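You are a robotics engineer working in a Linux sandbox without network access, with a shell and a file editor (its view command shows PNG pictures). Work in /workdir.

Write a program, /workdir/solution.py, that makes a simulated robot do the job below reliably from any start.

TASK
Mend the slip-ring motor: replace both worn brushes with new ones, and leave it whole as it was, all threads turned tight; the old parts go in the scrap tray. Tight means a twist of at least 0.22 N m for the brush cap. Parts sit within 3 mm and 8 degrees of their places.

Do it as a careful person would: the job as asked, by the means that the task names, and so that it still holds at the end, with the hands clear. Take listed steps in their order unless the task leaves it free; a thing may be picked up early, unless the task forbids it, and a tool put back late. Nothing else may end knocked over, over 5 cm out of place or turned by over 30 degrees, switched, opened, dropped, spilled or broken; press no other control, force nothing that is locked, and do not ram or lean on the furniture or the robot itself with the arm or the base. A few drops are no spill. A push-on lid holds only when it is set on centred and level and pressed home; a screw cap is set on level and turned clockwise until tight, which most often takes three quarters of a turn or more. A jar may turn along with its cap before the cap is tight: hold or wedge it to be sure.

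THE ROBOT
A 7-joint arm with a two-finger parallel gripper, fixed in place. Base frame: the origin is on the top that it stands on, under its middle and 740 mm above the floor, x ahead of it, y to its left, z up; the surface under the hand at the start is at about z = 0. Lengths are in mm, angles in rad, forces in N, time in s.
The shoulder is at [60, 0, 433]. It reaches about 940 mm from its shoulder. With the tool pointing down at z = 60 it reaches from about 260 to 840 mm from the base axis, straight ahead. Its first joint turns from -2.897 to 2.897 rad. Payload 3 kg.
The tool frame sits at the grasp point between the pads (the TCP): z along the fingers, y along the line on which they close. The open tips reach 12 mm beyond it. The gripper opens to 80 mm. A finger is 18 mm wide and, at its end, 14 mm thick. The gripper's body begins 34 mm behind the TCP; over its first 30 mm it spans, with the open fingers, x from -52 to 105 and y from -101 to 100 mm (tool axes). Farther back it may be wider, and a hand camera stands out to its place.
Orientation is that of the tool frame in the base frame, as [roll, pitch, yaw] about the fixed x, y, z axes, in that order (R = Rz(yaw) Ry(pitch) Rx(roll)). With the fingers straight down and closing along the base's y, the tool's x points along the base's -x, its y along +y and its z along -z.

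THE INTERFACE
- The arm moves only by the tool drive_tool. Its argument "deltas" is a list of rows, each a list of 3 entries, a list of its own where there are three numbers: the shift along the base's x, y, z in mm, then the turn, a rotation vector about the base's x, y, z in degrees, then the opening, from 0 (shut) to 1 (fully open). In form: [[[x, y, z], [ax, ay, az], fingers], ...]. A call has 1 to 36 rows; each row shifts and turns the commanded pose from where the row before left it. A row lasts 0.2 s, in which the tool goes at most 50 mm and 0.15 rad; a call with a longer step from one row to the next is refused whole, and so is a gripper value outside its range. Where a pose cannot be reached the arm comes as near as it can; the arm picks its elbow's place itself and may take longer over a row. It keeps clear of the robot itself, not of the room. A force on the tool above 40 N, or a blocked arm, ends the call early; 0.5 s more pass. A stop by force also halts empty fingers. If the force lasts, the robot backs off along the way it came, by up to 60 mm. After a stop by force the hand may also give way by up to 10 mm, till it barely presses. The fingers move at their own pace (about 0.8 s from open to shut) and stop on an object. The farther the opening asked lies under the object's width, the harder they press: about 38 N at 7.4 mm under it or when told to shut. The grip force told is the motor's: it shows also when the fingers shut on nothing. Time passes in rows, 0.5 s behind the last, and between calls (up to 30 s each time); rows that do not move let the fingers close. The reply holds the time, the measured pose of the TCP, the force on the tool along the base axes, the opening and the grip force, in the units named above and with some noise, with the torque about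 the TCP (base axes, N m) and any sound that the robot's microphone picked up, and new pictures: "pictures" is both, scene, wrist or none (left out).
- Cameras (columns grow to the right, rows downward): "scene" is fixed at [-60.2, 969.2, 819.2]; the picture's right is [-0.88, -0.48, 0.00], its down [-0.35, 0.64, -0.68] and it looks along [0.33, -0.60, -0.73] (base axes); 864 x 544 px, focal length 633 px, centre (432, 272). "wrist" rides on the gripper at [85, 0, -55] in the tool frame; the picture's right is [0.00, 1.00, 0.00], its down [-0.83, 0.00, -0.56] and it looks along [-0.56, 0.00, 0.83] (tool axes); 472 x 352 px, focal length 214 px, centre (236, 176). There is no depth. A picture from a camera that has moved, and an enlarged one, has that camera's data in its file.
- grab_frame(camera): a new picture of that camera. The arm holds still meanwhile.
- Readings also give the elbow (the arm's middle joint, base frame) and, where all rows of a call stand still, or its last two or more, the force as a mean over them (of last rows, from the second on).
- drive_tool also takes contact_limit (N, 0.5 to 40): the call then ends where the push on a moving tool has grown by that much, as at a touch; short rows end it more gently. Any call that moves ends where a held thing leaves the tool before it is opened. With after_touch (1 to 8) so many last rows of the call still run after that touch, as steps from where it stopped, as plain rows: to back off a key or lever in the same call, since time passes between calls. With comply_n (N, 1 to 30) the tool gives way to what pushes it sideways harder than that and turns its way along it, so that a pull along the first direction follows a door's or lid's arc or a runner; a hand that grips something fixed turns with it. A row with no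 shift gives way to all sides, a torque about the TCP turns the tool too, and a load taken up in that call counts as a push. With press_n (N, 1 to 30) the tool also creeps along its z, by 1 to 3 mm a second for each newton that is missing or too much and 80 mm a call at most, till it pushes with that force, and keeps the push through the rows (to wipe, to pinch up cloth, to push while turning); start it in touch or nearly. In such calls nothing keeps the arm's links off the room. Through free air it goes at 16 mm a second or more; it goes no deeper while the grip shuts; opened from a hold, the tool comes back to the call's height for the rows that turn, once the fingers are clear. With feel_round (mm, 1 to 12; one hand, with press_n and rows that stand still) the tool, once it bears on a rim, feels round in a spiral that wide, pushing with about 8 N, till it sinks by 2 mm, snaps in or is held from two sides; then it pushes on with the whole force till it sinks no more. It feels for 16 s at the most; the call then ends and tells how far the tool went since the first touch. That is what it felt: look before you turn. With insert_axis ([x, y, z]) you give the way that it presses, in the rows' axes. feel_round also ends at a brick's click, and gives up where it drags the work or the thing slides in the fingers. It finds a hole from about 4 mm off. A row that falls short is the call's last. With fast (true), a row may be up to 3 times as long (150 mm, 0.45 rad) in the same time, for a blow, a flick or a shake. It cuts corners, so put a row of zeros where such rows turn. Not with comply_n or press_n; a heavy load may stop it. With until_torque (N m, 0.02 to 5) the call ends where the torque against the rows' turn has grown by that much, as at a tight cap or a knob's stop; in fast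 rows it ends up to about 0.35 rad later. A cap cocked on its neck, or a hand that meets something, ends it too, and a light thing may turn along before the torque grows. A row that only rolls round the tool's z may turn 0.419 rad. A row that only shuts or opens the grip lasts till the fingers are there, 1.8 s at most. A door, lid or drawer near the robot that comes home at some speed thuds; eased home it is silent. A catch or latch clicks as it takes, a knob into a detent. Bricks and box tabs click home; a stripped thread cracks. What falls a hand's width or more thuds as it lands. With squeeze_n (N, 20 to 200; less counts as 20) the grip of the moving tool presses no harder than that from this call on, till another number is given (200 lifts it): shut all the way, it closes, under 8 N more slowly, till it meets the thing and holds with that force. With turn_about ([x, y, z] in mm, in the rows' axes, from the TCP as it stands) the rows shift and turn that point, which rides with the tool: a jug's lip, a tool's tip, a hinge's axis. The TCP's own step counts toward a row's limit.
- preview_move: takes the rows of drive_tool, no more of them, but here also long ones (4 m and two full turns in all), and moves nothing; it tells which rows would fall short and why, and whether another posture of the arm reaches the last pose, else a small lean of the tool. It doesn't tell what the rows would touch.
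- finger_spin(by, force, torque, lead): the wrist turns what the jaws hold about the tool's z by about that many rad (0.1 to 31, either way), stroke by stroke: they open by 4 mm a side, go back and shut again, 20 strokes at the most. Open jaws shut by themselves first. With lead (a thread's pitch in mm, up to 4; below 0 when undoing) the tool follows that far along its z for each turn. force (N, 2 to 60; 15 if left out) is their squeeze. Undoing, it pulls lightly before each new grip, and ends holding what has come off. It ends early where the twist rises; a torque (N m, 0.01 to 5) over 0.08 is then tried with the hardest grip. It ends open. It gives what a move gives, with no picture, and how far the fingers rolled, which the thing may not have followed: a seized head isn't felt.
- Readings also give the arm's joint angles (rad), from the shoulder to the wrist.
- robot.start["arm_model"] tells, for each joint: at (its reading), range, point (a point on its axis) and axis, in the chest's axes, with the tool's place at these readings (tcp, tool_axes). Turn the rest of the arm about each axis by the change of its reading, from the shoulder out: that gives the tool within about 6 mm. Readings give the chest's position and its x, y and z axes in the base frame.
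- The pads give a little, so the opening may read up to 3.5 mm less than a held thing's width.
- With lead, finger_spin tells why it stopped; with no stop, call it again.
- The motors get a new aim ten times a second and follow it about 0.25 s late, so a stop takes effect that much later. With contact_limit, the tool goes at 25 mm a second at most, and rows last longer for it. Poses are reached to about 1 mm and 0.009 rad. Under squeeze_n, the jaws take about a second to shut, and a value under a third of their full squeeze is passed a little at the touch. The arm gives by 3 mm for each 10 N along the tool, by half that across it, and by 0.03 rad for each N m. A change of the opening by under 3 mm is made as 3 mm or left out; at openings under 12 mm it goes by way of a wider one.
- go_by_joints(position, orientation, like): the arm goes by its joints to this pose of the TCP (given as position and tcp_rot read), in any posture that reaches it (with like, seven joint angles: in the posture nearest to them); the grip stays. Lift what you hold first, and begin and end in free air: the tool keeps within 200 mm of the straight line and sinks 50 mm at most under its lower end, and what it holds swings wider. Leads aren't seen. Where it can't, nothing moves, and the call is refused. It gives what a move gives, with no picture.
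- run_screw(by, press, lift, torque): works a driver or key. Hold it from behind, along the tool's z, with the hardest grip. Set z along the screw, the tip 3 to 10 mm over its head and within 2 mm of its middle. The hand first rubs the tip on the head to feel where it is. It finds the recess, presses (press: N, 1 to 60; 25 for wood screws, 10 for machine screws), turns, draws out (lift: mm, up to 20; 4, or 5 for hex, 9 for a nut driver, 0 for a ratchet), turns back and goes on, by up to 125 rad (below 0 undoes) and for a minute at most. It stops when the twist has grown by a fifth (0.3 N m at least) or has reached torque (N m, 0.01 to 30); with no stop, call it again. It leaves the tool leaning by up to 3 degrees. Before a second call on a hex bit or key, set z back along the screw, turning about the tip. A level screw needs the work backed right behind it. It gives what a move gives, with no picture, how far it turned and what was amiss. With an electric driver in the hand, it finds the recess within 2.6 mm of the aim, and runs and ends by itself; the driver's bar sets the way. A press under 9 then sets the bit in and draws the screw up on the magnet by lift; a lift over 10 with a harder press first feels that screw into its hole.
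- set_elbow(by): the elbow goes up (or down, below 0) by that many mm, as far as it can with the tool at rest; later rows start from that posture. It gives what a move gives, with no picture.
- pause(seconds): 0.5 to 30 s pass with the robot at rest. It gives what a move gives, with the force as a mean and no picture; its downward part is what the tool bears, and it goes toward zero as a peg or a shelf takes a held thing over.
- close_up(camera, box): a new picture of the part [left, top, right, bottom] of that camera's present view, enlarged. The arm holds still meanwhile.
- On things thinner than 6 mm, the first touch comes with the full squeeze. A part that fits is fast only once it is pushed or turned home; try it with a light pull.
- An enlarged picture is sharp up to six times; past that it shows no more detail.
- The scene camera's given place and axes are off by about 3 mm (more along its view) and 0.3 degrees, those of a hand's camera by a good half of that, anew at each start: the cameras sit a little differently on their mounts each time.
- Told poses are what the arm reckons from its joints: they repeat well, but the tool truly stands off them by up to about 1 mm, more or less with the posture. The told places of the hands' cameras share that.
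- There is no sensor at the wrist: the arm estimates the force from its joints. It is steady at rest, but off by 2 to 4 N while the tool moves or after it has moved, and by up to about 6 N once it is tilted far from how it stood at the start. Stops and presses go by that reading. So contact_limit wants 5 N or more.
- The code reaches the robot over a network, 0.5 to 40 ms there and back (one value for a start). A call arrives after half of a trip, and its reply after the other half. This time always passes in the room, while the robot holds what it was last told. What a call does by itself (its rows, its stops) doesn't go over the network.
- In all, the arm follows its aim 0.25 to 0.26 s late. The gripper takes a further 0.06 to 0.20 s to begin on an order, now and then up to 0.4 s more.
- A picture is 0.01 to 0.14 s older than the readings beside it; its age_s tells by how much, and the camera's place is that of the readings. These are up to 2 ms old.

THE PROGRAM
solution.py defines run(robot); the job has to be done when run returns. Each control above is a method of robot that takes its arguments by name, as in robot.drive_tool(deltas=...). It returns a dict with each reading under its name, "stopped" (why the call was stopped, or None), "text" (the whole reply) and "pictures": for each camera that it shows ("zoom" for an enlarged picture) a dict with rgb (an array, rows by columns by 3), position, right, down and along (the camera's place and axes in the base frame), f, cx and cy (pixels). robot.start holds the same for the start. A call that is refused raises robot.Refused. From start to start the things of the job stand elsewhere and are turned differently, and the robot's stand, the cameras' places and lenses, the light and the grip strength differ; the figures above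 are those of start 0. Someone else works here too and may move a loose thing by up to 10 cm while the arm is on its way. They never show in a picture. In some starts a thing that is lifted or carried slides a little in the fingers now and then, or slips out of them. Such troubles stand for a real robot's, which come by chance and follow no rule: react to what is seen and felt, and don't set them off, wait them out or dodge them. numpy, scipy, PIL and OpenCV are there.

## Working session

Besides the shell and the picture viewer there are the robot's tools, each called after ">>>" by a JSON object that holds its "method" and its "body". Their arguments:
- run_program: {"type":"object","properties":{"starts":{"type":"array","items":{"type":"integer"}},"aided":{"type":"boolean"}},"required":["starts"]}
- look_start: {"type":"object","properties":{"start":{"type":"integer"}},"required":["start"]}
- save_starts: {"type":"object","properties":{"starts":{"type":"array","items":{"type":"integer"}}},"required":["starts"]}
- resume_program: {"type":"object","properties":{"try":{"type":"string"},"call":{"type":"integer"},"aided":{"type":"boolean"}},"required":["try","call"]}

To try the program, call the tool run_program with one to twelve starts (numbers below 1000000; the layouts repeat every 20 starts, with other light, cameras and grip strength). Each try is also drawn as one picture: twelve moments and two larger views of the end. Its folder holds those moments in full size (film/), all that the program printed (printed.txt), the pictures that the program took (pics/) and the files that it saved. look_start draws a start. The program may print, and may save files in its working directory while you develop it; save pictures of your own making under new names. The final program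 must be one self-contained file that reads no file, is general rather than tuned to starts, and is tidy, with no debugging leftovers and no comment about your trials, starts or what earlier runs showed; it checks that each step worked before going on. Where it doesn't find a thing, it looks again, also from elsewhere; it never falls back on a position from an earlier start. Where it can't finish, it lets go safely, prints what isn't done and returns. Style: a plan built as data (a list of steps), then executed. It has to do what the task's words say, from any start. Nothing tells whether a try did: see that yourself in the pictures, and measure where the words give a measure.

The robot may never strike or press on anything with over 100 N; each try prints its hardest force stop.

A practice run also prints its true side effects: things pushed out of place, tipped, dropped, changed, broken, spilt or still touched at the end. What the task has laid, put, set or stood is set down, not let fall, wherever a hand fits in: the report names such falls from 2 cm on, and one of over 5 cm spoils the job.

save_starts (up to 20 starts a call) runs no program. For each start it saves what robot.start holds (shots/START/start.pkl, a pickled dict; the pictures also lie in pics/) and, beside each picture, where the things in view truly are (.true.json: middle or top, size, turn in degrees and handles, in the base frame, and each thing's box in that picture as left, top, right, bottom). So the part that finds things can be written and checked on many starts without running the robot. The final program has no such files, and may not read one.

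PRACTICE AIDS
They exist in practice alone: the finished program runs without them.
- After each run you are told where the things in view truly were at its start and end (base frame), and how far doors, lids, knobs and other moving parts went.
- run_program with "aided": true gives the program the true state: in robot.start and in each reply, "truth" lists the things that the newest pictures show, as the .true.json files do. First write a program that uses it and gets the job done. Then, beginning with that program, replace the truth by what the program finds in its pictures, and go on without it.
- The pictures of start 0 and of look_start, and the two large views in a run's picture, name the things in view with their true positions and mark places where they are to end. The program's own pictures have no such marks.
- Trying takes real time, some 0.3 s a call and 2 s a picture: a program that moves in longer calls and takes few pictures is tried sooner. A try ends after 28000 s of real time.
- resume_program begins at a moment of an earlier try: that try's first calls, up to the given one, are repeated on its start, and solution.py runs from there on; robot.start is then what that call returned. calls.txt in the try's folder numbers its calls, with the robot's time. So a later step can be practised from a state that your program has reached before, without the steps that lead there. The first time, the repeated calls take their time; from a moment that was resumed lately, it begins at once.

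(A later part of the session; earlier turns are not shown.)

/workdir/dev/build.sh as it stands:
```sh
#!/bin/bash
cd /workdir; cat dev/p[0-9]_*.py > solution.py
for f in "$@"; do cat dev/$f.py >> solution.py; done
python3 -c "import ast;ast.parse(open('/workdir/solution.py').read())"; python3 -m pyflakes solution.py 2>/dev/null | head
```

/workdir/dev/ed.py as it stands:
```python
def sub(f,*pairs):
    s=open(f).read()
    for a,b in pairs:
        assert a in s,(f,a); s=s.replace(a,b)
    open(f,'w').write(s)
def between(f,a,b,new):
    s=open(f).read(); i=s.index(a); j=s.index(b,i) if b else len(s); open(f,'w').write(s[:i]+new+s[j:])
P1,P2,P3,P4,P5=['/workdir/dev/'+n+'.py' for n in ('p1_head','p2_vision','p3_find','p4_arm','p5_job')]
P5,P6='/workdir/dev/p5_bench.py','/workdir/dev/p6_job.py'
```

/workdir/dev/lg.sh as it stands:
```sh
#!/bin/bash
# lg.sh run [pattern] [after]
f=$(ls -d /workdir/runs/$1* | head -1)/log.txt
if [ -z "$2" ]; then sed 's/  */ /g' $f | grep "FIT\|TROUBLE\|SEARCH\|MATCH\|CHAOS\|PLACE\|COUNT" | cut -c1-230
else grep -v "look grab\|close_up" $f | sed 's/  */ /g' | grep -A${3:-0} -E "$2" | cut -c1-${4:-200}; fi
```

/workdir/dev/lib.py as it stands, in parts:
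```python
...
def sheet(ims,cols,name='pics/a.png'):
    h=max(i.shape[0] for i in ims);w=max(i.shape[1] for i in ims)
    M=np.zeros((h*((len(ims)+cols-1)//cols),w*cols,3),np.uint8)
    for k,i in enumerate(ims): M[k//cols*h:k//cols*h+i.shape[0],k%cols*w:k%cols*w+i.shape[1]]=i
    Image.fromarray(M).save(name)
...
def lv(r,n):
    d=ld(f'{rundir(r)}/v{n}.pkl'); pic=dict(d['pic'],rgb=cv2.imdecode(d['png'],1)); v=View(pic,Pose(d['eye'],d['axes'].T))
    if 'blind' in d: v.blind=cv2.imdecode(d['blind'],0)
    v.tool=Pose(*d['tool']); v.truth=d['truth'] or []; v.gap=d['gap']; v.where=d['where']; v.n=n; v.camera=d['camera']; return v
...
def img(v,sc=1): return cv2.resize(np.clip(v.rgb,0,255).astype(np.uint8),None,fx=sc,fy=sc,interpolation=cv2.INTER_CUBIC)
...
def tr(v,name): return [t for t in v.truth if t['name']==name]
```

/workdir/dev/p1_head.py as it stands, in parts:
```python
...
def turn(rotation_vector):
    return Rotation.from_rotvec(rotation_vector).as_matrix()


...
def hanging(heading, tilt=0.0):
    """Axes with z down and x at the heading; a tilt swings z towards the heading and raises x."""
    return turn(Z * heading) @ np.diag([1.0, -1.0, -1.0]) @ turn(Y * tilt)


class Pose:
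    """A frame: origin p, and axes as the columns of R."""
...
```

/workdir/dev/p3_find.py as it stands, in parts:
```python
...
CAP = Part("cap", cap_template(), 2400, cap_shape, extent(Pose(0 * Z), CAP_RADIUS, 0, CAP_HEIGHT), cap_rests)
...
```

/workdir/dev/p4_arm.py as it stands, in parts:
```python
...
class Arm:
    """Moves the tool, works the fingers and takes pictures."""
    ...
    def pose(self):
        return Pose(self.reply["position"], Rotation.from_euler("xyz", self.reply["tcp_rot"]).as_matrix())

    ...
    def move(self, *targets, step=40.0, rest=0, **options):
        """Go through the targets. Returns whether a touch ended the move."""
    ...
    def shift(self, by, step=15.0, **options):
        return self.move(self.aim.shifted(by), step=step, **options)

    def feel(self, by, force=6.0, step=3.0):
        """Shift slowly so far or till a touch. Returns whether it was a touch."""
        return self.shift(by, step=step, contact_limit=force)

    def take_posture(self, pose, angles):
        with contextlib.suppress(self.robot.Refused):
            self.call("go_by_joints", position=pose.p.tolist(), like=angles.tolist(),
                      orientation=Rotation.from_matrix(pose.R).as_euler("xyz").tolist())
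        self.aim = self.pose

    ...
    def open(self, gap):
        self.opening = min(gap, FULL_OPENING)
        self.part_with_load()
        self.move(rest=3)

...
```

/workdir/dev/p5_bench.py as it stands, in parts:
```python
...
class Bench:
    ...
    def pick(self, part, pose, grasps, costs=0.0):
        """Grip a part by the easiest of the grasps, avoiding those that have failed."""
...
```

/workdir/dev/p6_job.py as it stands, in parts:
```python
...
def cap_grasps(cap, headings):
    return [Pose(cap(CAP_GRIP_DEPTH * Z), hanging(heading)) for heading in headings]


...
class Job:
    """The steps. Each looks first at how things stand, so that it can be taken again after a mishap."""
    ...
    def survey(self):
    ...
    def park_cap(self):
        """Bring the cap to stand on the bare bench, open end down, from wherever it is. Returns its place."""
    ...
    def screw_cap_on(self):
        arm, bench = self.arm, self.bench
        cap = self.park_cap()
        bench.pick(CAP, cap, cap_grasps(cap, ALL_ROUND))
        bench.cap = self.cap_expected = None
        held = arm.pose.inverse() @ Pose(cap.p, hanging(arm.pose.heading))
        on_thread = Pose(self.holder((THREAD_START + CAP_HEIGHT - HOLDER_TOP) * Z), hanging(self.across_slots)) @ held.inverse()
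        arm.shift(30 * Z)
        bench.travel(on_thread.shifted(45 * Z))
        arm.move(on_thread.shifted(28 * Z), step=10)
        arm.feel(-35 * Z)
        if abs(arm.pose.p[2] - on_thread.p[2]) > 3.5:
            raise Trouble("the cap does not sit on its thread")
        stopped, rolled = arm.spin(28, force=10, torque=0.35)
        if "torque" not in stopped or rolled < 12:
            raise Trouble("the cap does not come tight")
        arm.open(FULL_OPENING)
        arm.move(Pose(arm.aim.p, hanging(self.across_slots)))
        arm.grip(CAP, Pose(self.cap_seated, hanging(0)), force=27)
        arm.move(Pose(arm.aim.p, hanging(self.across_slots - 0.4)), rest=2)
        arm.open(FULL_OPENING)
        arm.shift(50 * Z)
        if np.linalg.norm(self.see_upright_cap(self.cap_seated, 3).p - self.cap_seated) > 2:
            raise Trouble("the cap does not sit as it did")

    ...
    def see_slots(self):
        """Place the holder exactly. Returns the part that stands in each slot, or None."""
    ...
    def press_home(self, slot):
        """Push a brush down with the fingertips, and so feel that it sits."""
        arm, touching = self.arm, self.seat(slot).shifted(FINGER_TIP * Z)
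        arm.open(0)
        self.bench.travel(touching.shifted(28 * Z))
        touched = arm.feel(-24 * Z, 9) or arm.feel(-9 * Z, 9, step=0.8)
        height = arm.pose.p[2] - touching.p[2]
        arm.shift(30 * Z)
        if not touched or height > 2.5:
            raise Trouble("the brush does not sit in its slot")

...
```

```bash
cd /workdir; for f in x1 x2 x3; do echo "== $f"; head -c 1500 dev/$f.py; done; ls runs | head -24 | tr '\n' ' '; python3 - <<'EOF'
exec(open('/workdir/dev/lib.py').read())
import glob
r='037_start163'
n=max(int(os.path.basename(f)[1:-4]) for f in glob.glob(f'runs/{r}/v*.pkl'))
for k in range(n-4,n+1):
    v=lv(r,k); print(k,v.where,[t for t in v.truth if 'cap' in t['name']])
EOF
```

```text
== x1


def run(robot):
    np.set_printoptions(precision=2, suppress=True)
    arm = Arm(robot)
    def show(tag): print(tag, arm.reply["clock"], arm.pose.p, np.array(arm.reply["joint angles"]), arm.reply["elbow"])
    def up(): 
        st = arm.call("set_elbow", by=200); show("elbow " + st[:60])
    for p, h in (((360, 290, 300), -90), ((360, 290, 300), 100), ((330, 600, 300), -30), ((330, 600, 300), 60), ((260, 240, 250), -90), ((160, 310, 200), 30), ((420, 100, 200), -90)):
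        arm.move(Pose(p, hanging(np.radians(h))), rest=1); show("moved")
        up()
    print(arm.reply["text"][:300])
    arm.move(Pose((360, 290, 300), hanging(np.radians(100))), rest=1); show("moved")
    q = arm.reply["joint angles"]
    st = arm.call("go_by_joints", position=arm.reply["position"], orientation=arm.reply["tcp_rot"], like=[q[0] + q[2], q[1], 0, q[3], 0, q[5], q[6]]); show("joints " + st)
    print(arm.reply["text"][:300])
    r = robot.preview_move(deltas=[[[400, 400, 0], [0, 0, 0], 1]]); print({k: v for k, v in r.items() if k != "pictures"})
== x2


# ================================================================ drop experiment: pictures of fallen parts
def _drop(job, rng, where):
    arm, bench = job.arm, job.bench
    bench.travel(arm.joints.within_reach(Pose(bench.motor(where), hanging(job.across_slots))))
    part = arm.held
    arm.open(arm.gap + 10); arm.robot.pause(seconds=2)
    L('CHAOS dropped', part.name, where)
    try: bench.find(part, arm.left[part][:1])
    except Trouble: pass
def _run(robot):
    job = Job(robot); arm, bench = job.arm, job.bench
    rng = np.random.default_rng(int(abs(robot.start['position'][0]) * 10))
    job.survey(); job.unscrew_cap(job.find_cap())
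    _drop(job, rng, (rng.uniform(-50, 30), rng.uniform(35, 70), 195))
    for slot in SLOTS:
        job.see_slots(); job.grip_standing_brush(WORN_BRUSH, job.seat(slot)); job.draw_up()
        _drop(job, rng, (rng.uniform(-20, 20), rng.uniform(20, 70), 199) if slot < 0 else (rng.uniform(100, 220), 135, 115))
    for k in range(2):
        try:
            job.fetch_new_brush()
        except Trouble: break
        _drop(job, rng, (rng.uniform(-190, -130), rng.uniform(0, 30), 115) if k else (rng.uniform(-60, 0), rng.uniform(20, 110), 199))
== x3

def run(robot):
    arm = Arm(robot); scene = arm.look('scene'); ims = []
    spot = np.array([150., 500, 200]); d = unit(scene.eye - spot - 60 * Z); h = heading_of(d); side = np.cross(Z, unit(at_height(d, 0)))
    el = np.arcsin(d[2])
    for hh, plane in ((h + np.pi / 2, 'xz'), (h + np.pi, 'yz'), (h - np.pi / 2, 'xz')):
        R = turn(-side * el) @ hanging(hh)
        try: arm.move(Pose(spot, R), rest=2)
        except Trouble as e: print(e)
        print(arm.pose.inverse()(scene.eye))
        c = np.clip(scene.project(arm.pose([0, 0, -60])), (150, 120), (714, 424))
        arm.call('close_up', camera='scene', box=[int(c[0] - 150), int(c[1] - 120), int(c[0] + 150), int(c[1] + 120)])
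        v = arm.view(arm.reply['pictures']['zoom'], 'scene')
        a, b = np.meshgrid(np.arange(-130, 130, .4), np.arange(-200, 30, .4))
        P = np.stack([a, 0 * a, b] if plane == 'xz' else [0 * a - 40, a, b], -1)
        im = cv2.remap(v.rgb.astype(np.uint8), v.project(arm.pose(P)).astype(np.float32), None, cv2.INTER_CUBIC)
        for x in range(-120, 130, 20):
            for z in range(-200, 30, 20): cv2.circle(im, (int((x + 130) / .4), int((z + 200) / .4)), 2, (255, 0, 0) if x == 0 or z == 0 else (0, 0, 255), -1)
        ims.append(im)
    cv2.imwrite('hand.png', np.hstack(ims)[..., ::-1])
002_start0 003_start0 004_start0 005_start0 006_start0 007_start0 008_start0 009_start0 010_start1 011_start0 011_start1 016_start2 017_start2 018_start2 019_start2 019_start3 019_start4 019_start5 020_start2 020_start3 020_start4 020_start5 020_start6 020_start7 27 fit_brush/see_slots/measure/look_at [{'name': 'brush cap', 'centre': [161.0, 351.0, 17.0], 'size': [54.0, 54.0, 33.0], 'yaw': -62.0, 'tilt': 0, 'foot_top_z': [0.0, 33.0]}]
28 screw_cap_on/park_cap/find_cap/see_upright_cap/measure/look_at [{'name': 'brush cap', 'centre': [161.0, 351.0, 17.0], 'size': [54.0, 54.0, 33.0], 'yaw': -62.0, 'tilt': 0, 'foot_top_z': [0.0, 33.0]}]
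29 screw_cap_on/see_upright_cap/measure/look_at [{'name': 'brush cap', 'centre': [360.0, 330.0, 135.0], 'size': [54.0, 54.0, 33.0], 'yaw': 75.0, 'tilt': 0, 'foot_top_z': [119.0, 152.0]}]
30 gather_scrap/find_tray/lookouts/look [{'name': 'brush cap', 'centre': [360.0, 330.0, 135.0], 'size': [54.0, 54.0, 33.0], 'yaw': 75.0, 'tilt': 0, 'foot_top_z': [119.0, 152.0]}]
31 gather_scrap/count_scrap/look_at [{'name': 'brush cap', 'centre': [360.0, 330.0, 135.0], 'size': [54.0, 54.0, 33.0], 'yaw': 75.0, 'tilt': 0, 'foot_top_z': [119.0, 152.0]}]
```

```bash
cd /workdir; cat > dev/x5.py <<'EOF'

def _yaw(arm):
    r = arm.robot.grab_frame(camera='wrist'); return [t['yaw'] for t in r['truth'] if t['name'] == 'brush cap']
_spin = Arm.spin
def _xspin(self, by, **k):
    out = _spin(self, by, **k)
    if by > 0: print('after spin', _yaw(self), out[1])
    return out
Arm.spin = _xspin
def _probe(job, sign, n):
    arm = job.arm
    job.bench.pick(CAP, Pose(job.cap_seated, hanging(0)), cap_grasps(Pose(job.cap_seated, hanging(0)), [job.across_slots]))
    arm.move(rest=3, squeeze_n=200); s = f"grip {arm.reply['grip_force']} M0 {arm.reply['moment'][2]} y{_yaw(arm)}:"
    for k in range(n):
        arm.move(Pose(arm.aim.p, turn(sign * 0.015 * Z) @ arm.aim.R), rest=2, squeeze_n=200)
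        s += f" {arm.reply['moment'][2]:.2f}/{_yaw(arm)[0]:.0f}"
    print('CW ' if sign < 0 else 'CCW', s); arm.open(80); arm.shift(50 * Z)
def _run(robot):
    job = Job(robot); job.survey(); job.park_cap(); job.see_slots(); job.screw_cap_on(); print('after twist', _yaw(job.arm))
    _probe(job, -1, 8); _probe(job, 1, 10)
EOF
dev/build.sh wrap x5
```

```text
(no output)
```

>>> {"method": "run_program", "body": {"starts": [0,1,2,3,16,13], "aided": true}}

```text
start 0: the program ran to its end; ended at 84 s after 15 calls; force stops 0; side effects: none; picture: runs/038_start0/film.png
truly, at the start (base frame, mm): new brush middle [320.0, 232.0, 27.0], turned -90.0 degrees; new brush middle [320.0, 188.0, 27.0], turned -90.0 degrees; brush cap middle [310.0, 380.0, 135.0], turned -90.0 degrees; scrap tray top [280.0, 710.0, 6.0], turned -90.0 degrees; leaflet middle [502.0, 448.0, 133.0], turned -91.0 degrees
truly, at the end (base frame, mm): new brush middle [320.0, 232.0, 27.0], turned -90.0 degrees; new brush middle [320.0, 188.0, 27.0], turned -90.0 degrees; brush cap middle [310.0, 380.0, 140.0], turned 12.0 degrees; scrap tray top [280.0, 710.0, 6.0], turned -90.0 degrees; leaflet middle [502.0, 448.0, 133.0], turned -91.0 degrees; scrap tray middle [280.0, 710.0, 20.0], turned -90.0 degrees
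^^^^^^^^^^^^^^^^^^^^^^^^^^^^^^^^
  File "solution.py", line 709, in move
    touched = any(self.drive(poses[first:first + MOST_ROWS + 1], **options) for first in range(0, len(poses) - 1, MOST_ROWS))
  File "solution.py", line 709, in <genexpr>
    touched = any(self.drive(poses[first:first + MOST_ROWS + 1], **options) for first in range(0, len(poses) - 1, MOST_ROWS))
                  ~~~~~~~~~~^^^^^^^^^^^^^^^^^^^^^^^^^^^^^^^^^^^^^^^^^^^^^^^
  File "solution.py", line 690, in drive
    raise Trouble("the part slipped out of the fingers")
<run_path>.Trouble: the part slipped out of the fingers

start 1: the program ran to its end; ended at 243 s after 99 calls; force stops 0; side effects: none; picture: runs/038_start1/film.png
truly, at the start (base frame, mm): new brush middle [370.0, 282.0, 27.0], turned -90.0 degrees; new brush middle [370.0, 238.0, 27.0], turned -90.0 degrees; brush cap middle [360.0, 430.0, 135.0], turned -90.0 degrees; scrap tray top [330.0, 760.0, 6.0], turned -90.0 degrees
truly, at the end (base frame, mm): new brush middle [370.0, 282.0, 27.0], turned -90.0 degrees; brush cap middle [360.0, 430.0, 135.0], turned -44.0 degrees; scrap tray top [330.0, 760.0, 6.0], turned -90.0 degrees; leaflet middle [620.0, 412.0, 133.0], turned -108.0 degrees; scrap tray middle [330.0, 760.0, 20.0], turned -90.0 degrees
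after spin [-45.0] 15.882
after twist [-47.0]
CW  grip 24.0 M0 -0.05 y[-47.0]: 0.32/-47 0.59/-47 0.52/-47 0.53/-48 0.27/-48 0.64/-48 0.55/-48 0.53/-48
CCW grip 23.9 M0 -0.19 y[-48.0]: -0.37/-48 -0.61/-48 -0.20/-48 -0.56/-47 -0.34/-47 -0.10/-46 -0.19/-46 -0.17/-45 -0.39/-45 -0.19/-44

start 2: the program ran to its end; ended at 247 s after 100 calls; force stops 0; side effects: none; picture: runs/038_start2/film.png
truly, at the start (base frame, mm): new brush middle [370.0, 232.0, 27.0], turned -90.0 degrees; new brush middle [370.0, 188.0, 27.0], turned -90.0 degrees; brush cap middle [360.0, 380.0, 135.0], turned -90.0 degrees; scrap tray top [330.0, 710.0, 6.0], turned -90.0 degrees
truly, at the end (base frame, mm): new brush middle [370.0, 232.0, 27.0], turned -90.0 degrees; new brush middle [370.0, 188.0, 27.0], turned -90.0 degrees; brush cap middle [360.0, 380.0, 135.0], turned -21.0 degrees; scrap tray top [330.0, 710.0, 6.0], turned -90.0 degrees; leaflet middle [610.0, 528.0, 133.0], turned -97.0 degrees; scrap tray middle [330.0, 710.0, 20.0], turned -90.0 degrees
after spin [-15.0] 15.9
after twist [-23.0]
CW  grip 38.4 M0 -0.07 y[-23.0]: 0.36/-23 0.79/-23 0.27/-23 0.15/-24 0.38/-24 0.51/-24 0.24/-24 0.63/-24
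CCW grip 37.9 M0 0.27 y[-24.0]: 0.11/-24 -0.21/-24 -0.49/-24 -0.45/-23 -0.59/-23 -0.21/-22 -0.18/-22 -0.66/-22 -0.27/-21 -0.73/-21

start 3: the program ran to its end; ended at 162 s after 44 calls; force stops 0; side effects: none; picture: runs/038_start3/film.png
truly, at the start (base frame, mm): new brush middle [370.0, 182.0, 27.0], turned -90.0 degrees; new brush middle [370.0, 138.0, 27.0], turned -90.0 degrees; brush cap middle [360.0, 330.0, 135.0], turned -90.0 degrees; scrap tray top [330.0, 660.0, 6.0], turned -90.0 degrees
truly, at the end (base frame, mm): new brush middle [370.0, 182.0, 27.0], turned -90.0 degrees; new brush middle [370.0, 138.0, 27.0], turned -90.0 degrees; brush cap middle [227.0, 340.0, 17.0], turned 119.0 degrees; worn brush middle [360.0, 340.0, 125.0], turned -90.0 degrees; worn brush middle [360.0, 320.0, 125.0], turned -90.0 degrees; scrap tray top [330.0, 660.0, 6.0], turned -90.0 degrees; leaflet middle [596.0, 318.0, 133.0], turned -85.0 degrees; scrap tray middle [330.0, 660.0, 20.0], turned -90.0 degrees
^^^^^^^^^^^^^^^^^^^^^^^^^^^^^^^^
  File "solution.py", line 709, in move
    touched = any(self.drive(poses[first:first + MOST_ROWS + 1], **options) for first in range(0, len(poses) - 1, MOST_ROWS))
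  File "solution.py", line 709, in <genexpr>
    touched = any(self.drive(poses[first:first + MOST_ROWS + 1], **options) for first in range(0, len(poses) - 1, MOST_ROWS))
                  ~~~~~~~~~~^^^^^^^^^^^^^^^^^^^^^^^^^^^^^^^^^^^^^^^^^^^^^^^
  File "solution.py", line 690, in drive
    raise Trouble("the part slipped out of the fingers")
<run_path>.Trouble: the part slipped out of the fingers

125s #26 screw_cap_on/park_cap/find_cap/see_upright_cap/measure: the cap is not seen clearly

start 16: the program ran to its end; ended at 124 s after 37 calls; force stops 1, the hardest at 40 N; side effects: brush cap is still touched; picture: runs/038_start16/film.png
truly, at the start (base frame, mm): new brush middle [182.0, -270.0, 27.0], turned 180.0 degrees; new brush middle [138.0, -270.0, 27.0], turned 180.0 degrees; brush cap middle [330.0, -260.0, 135.0], turned 180.0 degrees; scrap tray top [660.0, -230.0, 6.0], turned 180.0 degrees; leaflet middle [228.0, -453.0, 133.0], turned 176.0 degrees
truly, at the end (base frame, mm): brush cap middle [330.0, -260.0, 140.0], turned 179.0 degrees; scrap tray top [660.0, -230.0, 6.0], turned 180.0 degrees; leaflet middle [228.0, -453.0, 133.0], turned 176.0 degrees; scrap tray middle [660.0, -230.0, 20.0], turned 180.0 degrees
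d = any(self.drive(poses[first:first + MOST_ROWS + 1], **options) for first in range(0, len(poses) - 1, MOST_ROWS))
  File "solution.py", line 709, in <genexpr>
    touched = any(self.drive(poses[first:first + MOST_ROWS + 1], **options) for first in range(0, len(poses) - 1, MOST_ROWS))
                  ~~~~~~~~~~^^^^^^^^^^^^^^^^^^^^^^^^^^^^^^^^^^^^^^^^^^^^^^^
  File "solution.py", line 696, in drive
    raise Trouble(stopped)
<run_path>.Trouble: stopped in row 12: the force on the tool passed its limit at 40 N (the readings are from after the stop); the commanded pose is now the measured one

124s #37 screw_cap_on/feel/shift: stopped in row 12: the force on the tool passed its limit at 40 N (the

start 13: the program ran to its end; ended at 258 s after 100 calls; force stops 0; side effects: none; picture: runs/038_start13/film.png
truly, at the start (base frame, mm): new brush middle [699.0, -176.0, 27.0], turned -45.0 degrees; new brush middle [730.0, -207.0, 27.0], turned -45.0 degrees; brush cap middle [587.0, -78.0, 135.0], turned -45.0 degrees; scrap tray top [332.0, 134.0, 6.0], turned -45.0 degrees
truly, at the end (base frame, mm): new brush middle [699.0, -176.0, 27.0], turned -45.0 degrees; new brush middle [730.0, -207.0, 27.0], turned -45.0 degrees; brush cap middle [587.0, -78.0, 135.0], turned -34.0 degrees; leaflet middle [806.0, 21.0, 133.0], turned -29.0 degrees; scrap tray middle [332.0, 134.0, 20.0], turned -45.0 degrees
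after spin [-28.0] 15.83
after twist [-37.0]
CW  grip 36.2 M0 0.2 y[-37.0]: 0.53/-37 0.44/-38 0.55/-38 0.36/-38 0.67/-38 0.40/-39 0.24/-39 0.41/-39
CCW grip 36.1 M0 0.09 y[-39.0]: 0.12/-39 -0.83/-39 -0.63/-38 -0.50/-38 -0.22/-37 -0.07/-37 -0.37/-36 -0.51/-35 -0.81/-34 -0.52/-34
```

```bash
cd /workdir; cat > /tmp/e.py <<'EOF'
exec(open('/workdir/dev/ed.py').read())
sub(P4,('''    def take_posture(''','''    def touch_down(self, expected):
        """Sink to a hard touch that is expected with the tool at this height. Returns how far above it the tool stops."""
        if not self.feel((expected + 4 - self.aim.p[2]) * Z, 9):
            self.feel(-10 * Z, 9, step=0.8)
        return self.pose.p[2] - expected

    def take_posture('''))
sub(P6,('''        arm.feel(-35 * Z)
        if abs(arm.pose.p[2] - on_thread.p[2]) > 3.5:''','''        if abs(arm.touch_down(on_thread.p[2])) > 3.5:'''),
('''        touched = arm.feel(-24 * Z, 9) or arm.feel(-9 * Z, 9, step=0.8)
        height = arm.pose.p[2] - touching.p[2]
        arm.shift(30 * Z)
        if not touched or height > 2.5:''','''        height = arm.touch_down(touching.p[2])
        arm.shift(30 * Z)
        if not -4 < height < 2.5:'''))
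EOF
python3 /tmp/e.py; sed -i 's/salt=1/salt=2/' dev/chaos.py; dev/build.sh wrap chaos; grep -h "press_home/feel" runs/03[67]*/log.txt | grep stopped | sed 's/  */ /g' | grep -o "p\[[^]]*\]" | awk '{print $NF}' | tr -d ']' | sort -n | uniq -c | tr '\n' ';'
```

```text
      1 159.4;      1 159.6;      2 159.8;      7 160.1;      5 160.2;     15 160.3;      9 160.4;      3 160.5;      3 160.6;      3 160.7;      3 160.8;      2 160.9;      1 161.3;      1 161.4;
```

>>> {"method": "run_program", "body": {"starts": [16,1,2,3,5,7,10,11,14,17,38,33], "aided": true}}

```text
start 16: the program ran to its end; ended at 722 s after 315 calls; force stops 0; side effects: none; picture: runs/039_start16/film.png
truly, at the start (base frame, mm): new brush middle [182.0, -270.0, 27.0], turned 180.0 degrees; new brush middle [138.0, -270.0, 27.0], turned 180.0 degrees; brush cap middle [330.0, -260.0, 135.0], turned 180.0 degrees; scrap tray top [660.0, -230.0, 6.0], turned 180.0 degrees; leaflet middle [228.0, -453.0, 133.0], turned 176.0 degrees
truly, at the end (base frame, mm): brush cap middle [330.0, -260.0, 135.0], turned -9.0 degrees; worn brush middle [654.0, -227.0, 11.0], turned -165.0 degrees; worn brush middle [681.0, -230.0, 29.0], turned -179.0 degrees; scrap tray top [660.0, -230.0, 6.0], turned 180.0 degrees; scrap tray middle [660.0, -230.0, 20.0], turned 180.0 degrees
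Trouble with 'scrap the second worn brush': the part slipped out of the fingers
Trouble with 'fit the first new brush': the part slipped out of the fingers
Trouble with 'fit the first new brush': the part slipped out of the fingers
Trouble with 'fit the first new brush': the part slipped out of the fingers
Done.
CHAOS #96 new brush fit_brush/step_aside/travel [ 351. -125.  114.]
CHAOS #117 new brush sh/fetch_new_brush/right_brush/put/set_down/travel [330. -57.  92.]

start 1: the program ran to its end; ended at 437 s after 172 calls; force stops 0; side effects: none; picture: runs/039_start1/film.png
truly, at the start (base frame, mm): new brush middle [370.0, 282.0, 27.0], turned -90.0 degrees; new brush middle [370.0, 238.0, 27.0], turned -90.0 degrees; brush cap middle [360.0, 430.0, 135.0], turned -90.0 degrees; scrap tray top [330.0, 760.0, 6.0], turned -90.0 degrees
truly, at the end (base frame, mm): brush cap middle [360.0, 430.0, 135.0], turned 150.0 degrees; worn brush middle [332.0, 740.0, 29.0], turned 61.0 degrees; worn brush middle [322.0, 770.0, 11.0], turned 53.0 degrees; scrap tray top [330.0, 761.0, 6.0], turned -90.0 degrees; scrap tray middle [330.0, 761.0, 20.0], turned -90.0 degrees
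Trouble with 'take the cap off': the part slipped out of the fingers
Trouble with 'take the cap off': the part slipped out of the fingers
Done.
CHAOS #15 cap park_cap/unscrew_cap [361. 430. 171.]
CHAOS #35 cap park_cap/put/set_down/travel [200. 400.  52.]

start 2: the program ran to its end; ended at 391 s after 148 calls; force stops 0; side effects: none; picture: runs/039_start2/film.png
truly, at the start (base frame, mm): new brush middle [370.0, 232.0, 27.0], turned -90.0 degrees; new brush middle [370.0, 188.0, 27.0], turned -90.0 degrees; brush cap middle [360.0, 380.0, 135.0], turned -90.0 degrees; scrap tray top [330.0, 710.0, 6.0], turned -90.0 degrees
truly, at the end (base frame, mm): worn brush middle [330.0, 690.0, 29.0], turned 61.0 degrees; worn brush middle [332.0, 732.0, 29.0], turned -120.0 degrees; scrap tray top [330.0, 710.0, 6.0], turned -90.0 degrees; scrap tray middle [330.0, 710.0, 20.0], turned -90.0 degrees; leaflet middle [610.0, 528.0, 133.0], turned -97.0 degrees
Trouble with 'fit the first new brush': the part slipped out of the fingers
Trouble with 'fit the second new brush': the part slipped out of the fingers
Done.
CHAOS #76 new brush fit_brush/insert_brush [361. 391. 187.]
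CHAOS #113 new brush fit_brush/insert_brush/feel/shift [360. 371. 170.]

start 3: the program ran to its end; ended at 683 s after 290 calls; force stops 0; side effects: none; picture: runs/039_start3/film.png
truly, at the start (base frame, mm): new brush middle [370.0, 182.0, 27.0], turned -90.0 degrees; new brush middle [370.0, 138.0, 27.0], turned -90.0 degrees; brush cap middle [360.0, 330.0, 135.0], turned -90.0 degrees; scrap tray top [330.0, 660.0, 6.0], turned -90.0 degrees
truly, at the end (base frame, mm): brush cap middle [360.0, 330.0, 135.0], turned 82.0 degrees; worn brush middle [332.0, 640.0, 29.0], turned 61.0 degrees; worn brush middle [331.0, 683.0, 29.0], turned -89.0 degrees; scrap tray top [330.0, 660.0, 6.0], turned -90.0 degrees; scrap tray middle [330.0, 660.0, 20.0], turned -90.0 degrees
Trouble with 'fit the first new brush': the part slipped out of the fingers
Trouble with 'fit the second new brush': the part slipped out of the fingers
Trouble with 'fit the second new brush': the part slipped out of the fingers
Trouble with 'fit the second new brush': the part slipped out of the fingers
Done.
CHAOS #128 new brush sh/fetch_new_brush/right_brush/put/set_down/travel [195. 454. 135.]
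CHAOS #164 new brush sh/fetch_new_brush/right_brush/put/set_down/travel [166. 528. 187.]

start 5: the program ran to its end; ended at 406 s after 185 calls; force stops 0; side effects: none; picture: runs/039_start5/film.png
truly, at the start (base frame, mm): new brush middle [370.0, 132.0, 27.0], turned -90.0 degrees; new brush middle [370.0, 88.0, 27.0], turned -90.0 degrees; brush cap middle [360.0, 280.0, 135.0], turned -90.0 degrees; scrap tray top [330.0, 610.0, 6.0], turned -90.0 degrees; leaflet middle [614.0, 256.0, 133.0], turned -84.0 degrees
truly, at the end (base frame, mm): new brush middle [310.0, 274.0, 23.0], turned -90.0 degrees; new brush middle [256.0, 284.0, 5.0], turned -87.0 degrees; brush cap middle [150.0, 350.0, 17.0], turned -61.0 degrees; worn brush middle [330.0, 586.0, 29.0], turned 60.0 degrees; worn brush middle [329.0, 631.0, 29.0], turned -90.0 degrees; scrap tray top [330.0, 610.0, 6.0], turned -90.0 degrees; leaflet middle [614.0, 256.0, 133.0], turned -84.0 degrees; scrap tray middle [330.0, 610.0, 20.0], turned -90.0 degrees
Trouble with 'fit the first new brush': the part slipped out of the fingers
Trouble with 'fit the first new brush': the part slipped out of the fingers
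Trouble with 'fit the first new brush': the hand cannot get there
Trouble with 'fit the first new brush': the hand cannot get there
Trouble with 'fit the first new brush': the hand cannot get there
Trouble with 'fit the first new brush': the hand cannot get there
Trouble with 'fit the first new brush': the hand cannot get there
Trouble with 'fit the first new brush': the hand cannot get there
Not done: fit the first new brush; fit the second new brush; screw the cap on; see both worn brushes in the tray
CHAOS #78 new brush fit_brush/insert_brush/travel/swing_over [250. 249. 215.]
CHAOS #104 new brush fit_brush/insert_brush/travel [360. 288. 198.]
281s #117 fit_brush/fetch_new_brush/grip_standing_brush/pick/easiest: the hand cannot get there
306s #130 fit_brush/fetch_new_brush/grip_standing_brush/pick/easiest: the hand cannot get there
331s #143 fit_brush/fetch_new_brush/grip_standing_brush/pick/easiest: the hand cannot get there
353s #156 fit_brush/fetch_new_brush/grip_standing_brush/pick/easiest: the hand cannot get there
376s #169 fit_brush/fetch_new_brush/grip_standing_brush/pick/easiest: the hand cannot get there
400s #182 fit_brush/fetch_new_brush/grip_standing_brush/pick/easiest: the hand cannot get there

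start 7: the program ran to its end; ended at 440 s after 182 calls; force stops 0; side effects: none; picture: runs/039_start7/film.png
truly, at the start (base frame, mm): new brush middle [270.0, 282.0, 27.0], turned -90.0 degrees; new brush middle [270.0, 238.0, 27.0], turned -90.0 degrees; brush cap middle [260.0, 430.0, 135.0], turned -90.0 degrees; scrap tray top [230.0, 760.0, 6.0], turned -90.0 degrees; leaflet middle [528.0, 444.0, 133.0], turned -84.0 degrees
truly, at the end (base frame, mm): brush cap middle [260.0, 430.0, 135.0], turned 34.0 degrees; worn brush middle [230.0, 741.0, 29.0], turned 60.0 degrees; worn brush middle [231.0, 784.0, 29.0], turned -120.0 degrees; scrap tray top [230.0, 761.0, 6.0], turned -90.0 degrees; scrap tray middle [230.0, 761.0, 20.0], turned -90.0 degrees
Trouble with 'take the cap off': the part slipped out of the fingers
Trouble with 'scrap the second worn brush': the part slipped out of the fingers
Done.
CHAOS #15 cap park_cap/unscrew_cap [260. 430. 186.]
CHAOS #67 worn brush scrap_brush/step_aside/travel [233. 428. 222.]

start 10: the program ran to its end; ended at 587 s after 302 calls; force stops 0; side effects: none; picture: runs/039_start10/film.png
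truly, at the start (base frame, mm): new brush middle [320.0, 232.0, 27.0], turned -90.0 degrees; new brush middle [320.0, 188.0, 27.0], turned -90.0 degrees; brush cap middle [310.0, 380.0, 135.0], turned -90.0 degrees; scrap tray top [280.0, 710.0, 6.0], turned -90.0 degrees
truly, at the end (base frame, mm): new brush middle [309.0, 379.0, 147.0], turned -105.0 degrees; new brush middle [310.0, 390.0, 125.0], turned -90.0 degrees; brush cap middle [149.0, 350.0, 17.0], turned -4.0 degrees; worn brush middle [279.0, 688.0, 29.0], turned 60.0 degrees; worn brush middle [280.0, 732.0, 29.0], turned -90.0 degrees; scrap tray top [280.0, 710.0, 6.0], turned -90.0 degrees; leaflet middle [560.0, 434.0, 133.0], turned -86.0 degrees; scrap tray middle [280.0, 710.0, 20.0], turned -90.0 degrees
Trouble with 'take the cap off': the part slipped out of the fingers
Trouble with 'fit the second new brush': the part slipped out of the fingers
Trouble with 'fit the second new brush': the new brush is not found
Trouble with 'fit the second new brush': the new brush is not found
Trouble with 'fit the second new brush': the new brush is not found
Trouble with 'fit the second new brush': the new brush is not found
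Trouble with 'fit the second new brush': the new brush is not found
Trouble with 'fit the second new brush': the new brush is not found
Trouble with 'fit the second new brush': the new brush is not found
Not done: fit the second new brush; screw the cap on; see both worn brushes in the tray
CHAOS #15 cap park_cap/unscrew_cap [311. 379. 173.]
CHAOS #138 new brush fit_brush/insert_brush [310. 369. 186.]
355s #161 fit_brush/fetch_new_brush/find: the new brush is not found
393s #184 fit_brush/fetch_new_brush/find: the new brush is not found
431s #207 fit_brush/fetch_new_brush/find: the new brush is not found
469s #230 fit_brush/fetch_new_brush/find: the new brush is not found
506s #253 fit_brush/fetch_new_brush/find: the new brush is not found
544s #276 fit_brush/fetch_new_brush/find: the new brush is not found
581s #299 fit_brush/fetch_new_brush/find: the new brush is not found

start 11: the program ran to its end; ended at 429 s after 178 calls; force stops 0; side effects: none; picture: runs/039_start11/film.png
truly, at the start (base frame, mm): new brush middle [370.0, 132.0, 27.0], turned -90.0 degrees; new brush middle [370.0, 88.0, 27.0], turned -90.0 degrees; brush cap middle [360.0, 280.0, 135.0], turned -90.0 degrees; scrap tray top [330.0, 610.0, 6.0], turned -90.0 degrees
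truly, at the end (base frame, mm): brush cap middle [360.0, 280.0, 135.0], turned 75.0 degrees; worn brush middle [332.0, 631.0, 29.0], turned -90.0 degrees; worn brush middle [346.0, 600.0, 11.0], turned -161.0 degrees; scrap tray top [330.0, 610.0, 6.0], turned -90.0 degrees; scrap tray middle [330.0, 610.0, 20.0], turned -90.0 degrees; leaflet middle [579.0, 372.0, 133.0], turned -96.0 degrees
Trouble with 'scrap the first worn brush': the part slipped out of the fingers
Done.

start 14: the program ran to its end; ended at 545 s after 218 calls; force stops 0; side effects: none; picture: runs/039_start14/film.png
truly, at the start (base frame, mm): new brush middle [370.0, 182.0, 27.0], turned -90.0 degrees; new brush middle [370.0, 138.0, 27.0], turned -90.0 degrees; brush cap middle [360.0, 330.0, 135.0], turned -90.0 degrees; scrap tray top [330.0, 660.0, 6.0], turned -90.0 degrees; leaflet middle [627.0, 273.0, 133.0], turned -81.0 degrees
truly, at the end (base frame, mm): brush cap middle [360.0, 330.0, 135.0], turned 145.0 degrees; worn brush middle [331.0, 638.0, 29.0], turned 61.0 degrees; worn brush middle [346.0, 665.0, 11.0], turned 141.0 degrees; scrap tray top [330.0, 660.0, 6.0], turned -90.0 degrees; scrap tray middle [330.0, 660.0, 20.0], turned -90.0 degrees
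Trouble with 'take the cap off': the part slipped out of the fingers
Trouble with 'take the cap off': the part slipped out of the fingers
Trouble with 'take the cap off': the cap is not seen clearly
Trouble with 'scrap the first worn brush': the part slipped out of the fingers
Done.
CHAOS #16 cap park_cap/put/set_down/travel [160. 350.  82.]
CHAOS #37 cap park_cap/put/set_down/feel/shift [159. 352.  34.]
178s #54 park_cap/put/set_down/travel: the arm does not reach its aim
205s #68 park_cap/find_cap/see_upright_cap/measure: the cap is not seen clearly

start 17: the program ran to its end; ended at 417 s after 170 calls; force stops 0; side effects: none; picture: runs/039_start17/film.png
truly, at the start (base frame, mm): new brush middle [370.0, 132.0, 27.0], turned -90.0 degrees; new brush middle [370.0, 88.0, 27.0], turned -90.0 degrees; brush cap middle [360.0, 280.0, 135.0], turned -90.0 degrees; scrap tray top [330.0, 610.0, 6.0], turned -90.0 degrees; leaflet middle [643.0, 229.0, 133.0], turned -92.0 degrees
truly, at the end (base frame, mm): brush cap middle [360.0, 280.0, 135.0], turned -129.0 degrees; worn brush middle [330.0, 588.0, 29.0], turned 60.0 degrees; worn brush middle [330.0, 631.0, 29.0], turned -90.0 degrees; scrap tray top [330.0, 610.0, 6.0], turned -90.0 degrees; scrap tray middle [330.0, 610.0, 20.0], turned -90.0 degrees
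Trouble with 'take the cap off': the part slipped out of the fingers
Done.
CHAOS #15 cap park_cap/unscrew_cap [360. 280. 170.]

start 38: the program ran to its end; ended at 479 s after 183 calls; force stops 0; side effects: none; picture: runs/039_start38/film.png
truly, at the start (base frame, mm): new brush middle [82.0, -320.0, 27.0], turned -180.0 degrees; new brush middle [38.0, -320.0, 27.0], turned -180.0 degrees; brush cap middle [230.0, -310.0, 135.0], turned -180.0 degrees; scrap tray top [560.0, -280.0, 6.0], turned -180.0 degrees; leaflet middle [292.0, -543.0, 133.0], turned -179.0 degrees; scrap tray middle [560.0, -280.0, 20.0], turned -180.0 degrees
truly, at the end (base frame, mm): brush cap middle [230.0, -310.0, 135.0], turned 118.0 degrees; worn brush middle [564.0, -299.0, 11.0], turned 77.0 degrees; worn brush middle [551.0, -276.0, 11.0], turned 135.0 degrees; scrap tray top [560.0, -280.0, 6.0], turned -180.0 degrees; scrap tray middle [560.0, -280.0, 20.0], turned -180.0 degrees; leaflet middle [292.0, -543.0, 133.0], turned -179.0 degrees
Trouble with 'take the cap off': the part slipped out of the fingers
Trouble with 'scrap the first worn brush': the part slipped out of the fingers
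Done.
CHAOS #23 cap park_cap/put/set_down/travel [ 309. -216.  216.]
CHAOS #65 worn brush scrap_brush/lay_in_tray/set_down/travel [ 584. -282.   99.]

start 33: the program ran to its end; ended at 483 s after 191 calls; force stops 0; side effects: none; picture: runs/039_start33/film.png
truly, at the start (base frame, mm): new brush middle [699.0, -176.0, 27.0], turned -45.0 degrees; new brush middle [730.0, -207.0, 27.0], turned -45.0 degrees; brush cap middle [587.0, -78.0, 135.0], turned -45.0 degrees; scrap tray top [332.0, 134.0, 6.0], turned -45.0 degrees; leaflet middle [806.0, 21.0, 133.0], turned -29.0 degrees
truly, at the end (base frame, mm): brush cap middle [587.0, -78.0, 135.0], turned 56.0 degrees; worn brush middle [348.0, 122.0, 14.0], turned 14.0 degrees; worn brush middle [317.0, 150.0, 29.0], turned -15.0 degrees; scrap tray top [332.0, 134.0, 6.0], turned -45.0 degrees; scrap tray middle [332.0, 134.0, 20.0], turned -45.0 degrees
Trouble with 'scrap the first worn brush': the part slipped out of the fingers
Trouble with 'scrap the second worn brush': the part slipped out of the fingers
Done.
CHAOS #38 worn brush scrap_brush/lay_in_tray/set_down/feel/shift [317. 150.  54.]
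CHAOS #53 worn brush scrap_brush/step_aside/travel [336. -18. 115.]
```

```bash
cd /workdir; dev/lg.sh 039_start10 | grep -A6 "CHAOS new" | cut -c1-200; dev/lg.sh 039_start5 "^#(7[5-8]) " 0 230;  python3 - <<'EOF'
exec(open('/workdir/dev/lib.py').read())
import re
ims=[]
for r,pat in (('039_start10','CHAOS new'),('035_start39','CHAOS new')):
    L=open(f'runs/{r}/log.txt').read(); L=L[L.index(pat):]
    ns=[int(x) for x in re.findall(r'-> v(\d+)',L)][:9]
    print(ns)
    for n in (ns[0],ns[2],ns[4],ns[5]):
        v=lv(r,n); print(n,v.where[-40:],[(t['centre'],t['yaw'],t['tilt']) for t in tr(v,'new brush')]); ims.append(cv2.resize(img(v),(400,300)))
sheet(ims,4)
EOF
```

```text
CHAOS new brush [310.2 369.4 186.3]
TROUBLE fit_brush/insert_brush ('the part slipped out of the fingers',)
 FIT holder_shape v31 q0.52 p[310.31 379.33 130.7 ] h85.3 moved[ 0.15 -0.53 0.7 ] [ 0. 0. -4.75] | new brush [309.0, 379.0, 147.0] yaw -105.0 tilt 41 0.1s
TROUBLE fit_brush/fetch_new_brush/find ('the new brush is not found',)
 FIT holder_shape v41 q0.47 p[310.17 379.06 130.62] h87.9 moved[-0.14 -0.27 0.62] [0. 0. 2.62] | new brush [309.0, 379.0, 147.0] yaw -105.0 tilt 41 0.1s
TROUBLE fit_brush/fetch_new_brush/find ('the new brush is not found',)
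 FIT holder_shape v51 q0.51 p[310.07 379.45 130.55] h86.1 moved[-0.09 0.39 0.55] [ 0. 0. -1.87] | new brush [309.0, 379.0, 147.0] yaw -105.0 tilt 41 0.1s
#75 205.5 fit_brush/see_held_brush/step_aside/travel p[249.6 249.4 198.9] h-90.0 l[-0.11 -0.09] n6 e[-0.47 0.08 -0.1 ] F[-0.4, 0.2, -1.4] M0.07 g15.4/25.6 q[-0.68 2.98 -0.32 0.27 -0.43] 
--
#77 206.4 fit_brush/insert_brush/travel p[249.5 249.5 198.8] h-90.0 l[-0.11 -0.09] F[-0.5, 0.1, -1.5] M0.08 g15.4/25.6 q[-0.68 2.98 -0.32 0.27 -0.43] 
#78 207.5 fit_brush/insert_brush/travel/swing_over p[250.2 248.7 214.9] h-90.0 l[-0.11 -0.09] n3 e[ 0.27 -0.64 -0.1 ] F[0.6, -0.2, -0.6] M-0.04 g25.4/0.0 q[-0.65 2.98 -0.39 0.36 -0.39] heard: thud
[31, 32, 33, 34, 35, 36, 37, 38, 39]
31 fit_brush/see_slots/measure/look_at [([309.0, 379.0, 147.0], -105.0, 41), ([310.0, 390.0, 125.0], -90.0, 2)]
33 brush/fetch_new_brush/find/lookouts/look [([309.0, 379.0, 147.0], -105.0, 41), ([310.0, 390.0, 125.0], -90.0, 2)]
35 brush/fetch_new_brush/find/lookouts/look [([309.0, 379.0, 147.0], -105.0, 41), ([310.0, 390.0, 125.0], -90.0, 2)]
36 brush/fetch_new_brush/find/lookouts/look [([309.0, 379.0, 147.0], -105.0, 41), ([310.0, 390.0, 125.0], -90.0, 2)]
[26, 27, 28, 29, 30, 31, 32, 33, 34]
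26 fit_brush/see_slots/measure/look_at [([331.0, -214.0, 24.0], -179.0, 22), ([340.0, -260.0, 125.0], 180.0, 0)]
28 brush/fetch_new_brush/find/lookouts/look [([331.0, -214.0, 24.0], -179.0, 22), ([340.0, -260.0, 125.0], 180.0, 0)]
30 brush/fetch_new_brush/find/lookouts/look [([331.0, -214.0, 24.0], -179.0, 22), ([340.0, -260.0, 125.0], 180.0, 0)]
31 brush/fetch_new_brush/find/lookouts/look [([331.0, -214.0, 24.0], -179.0, 22), ([340.0, -260.0, 125.0], 180.0, 0)]
```

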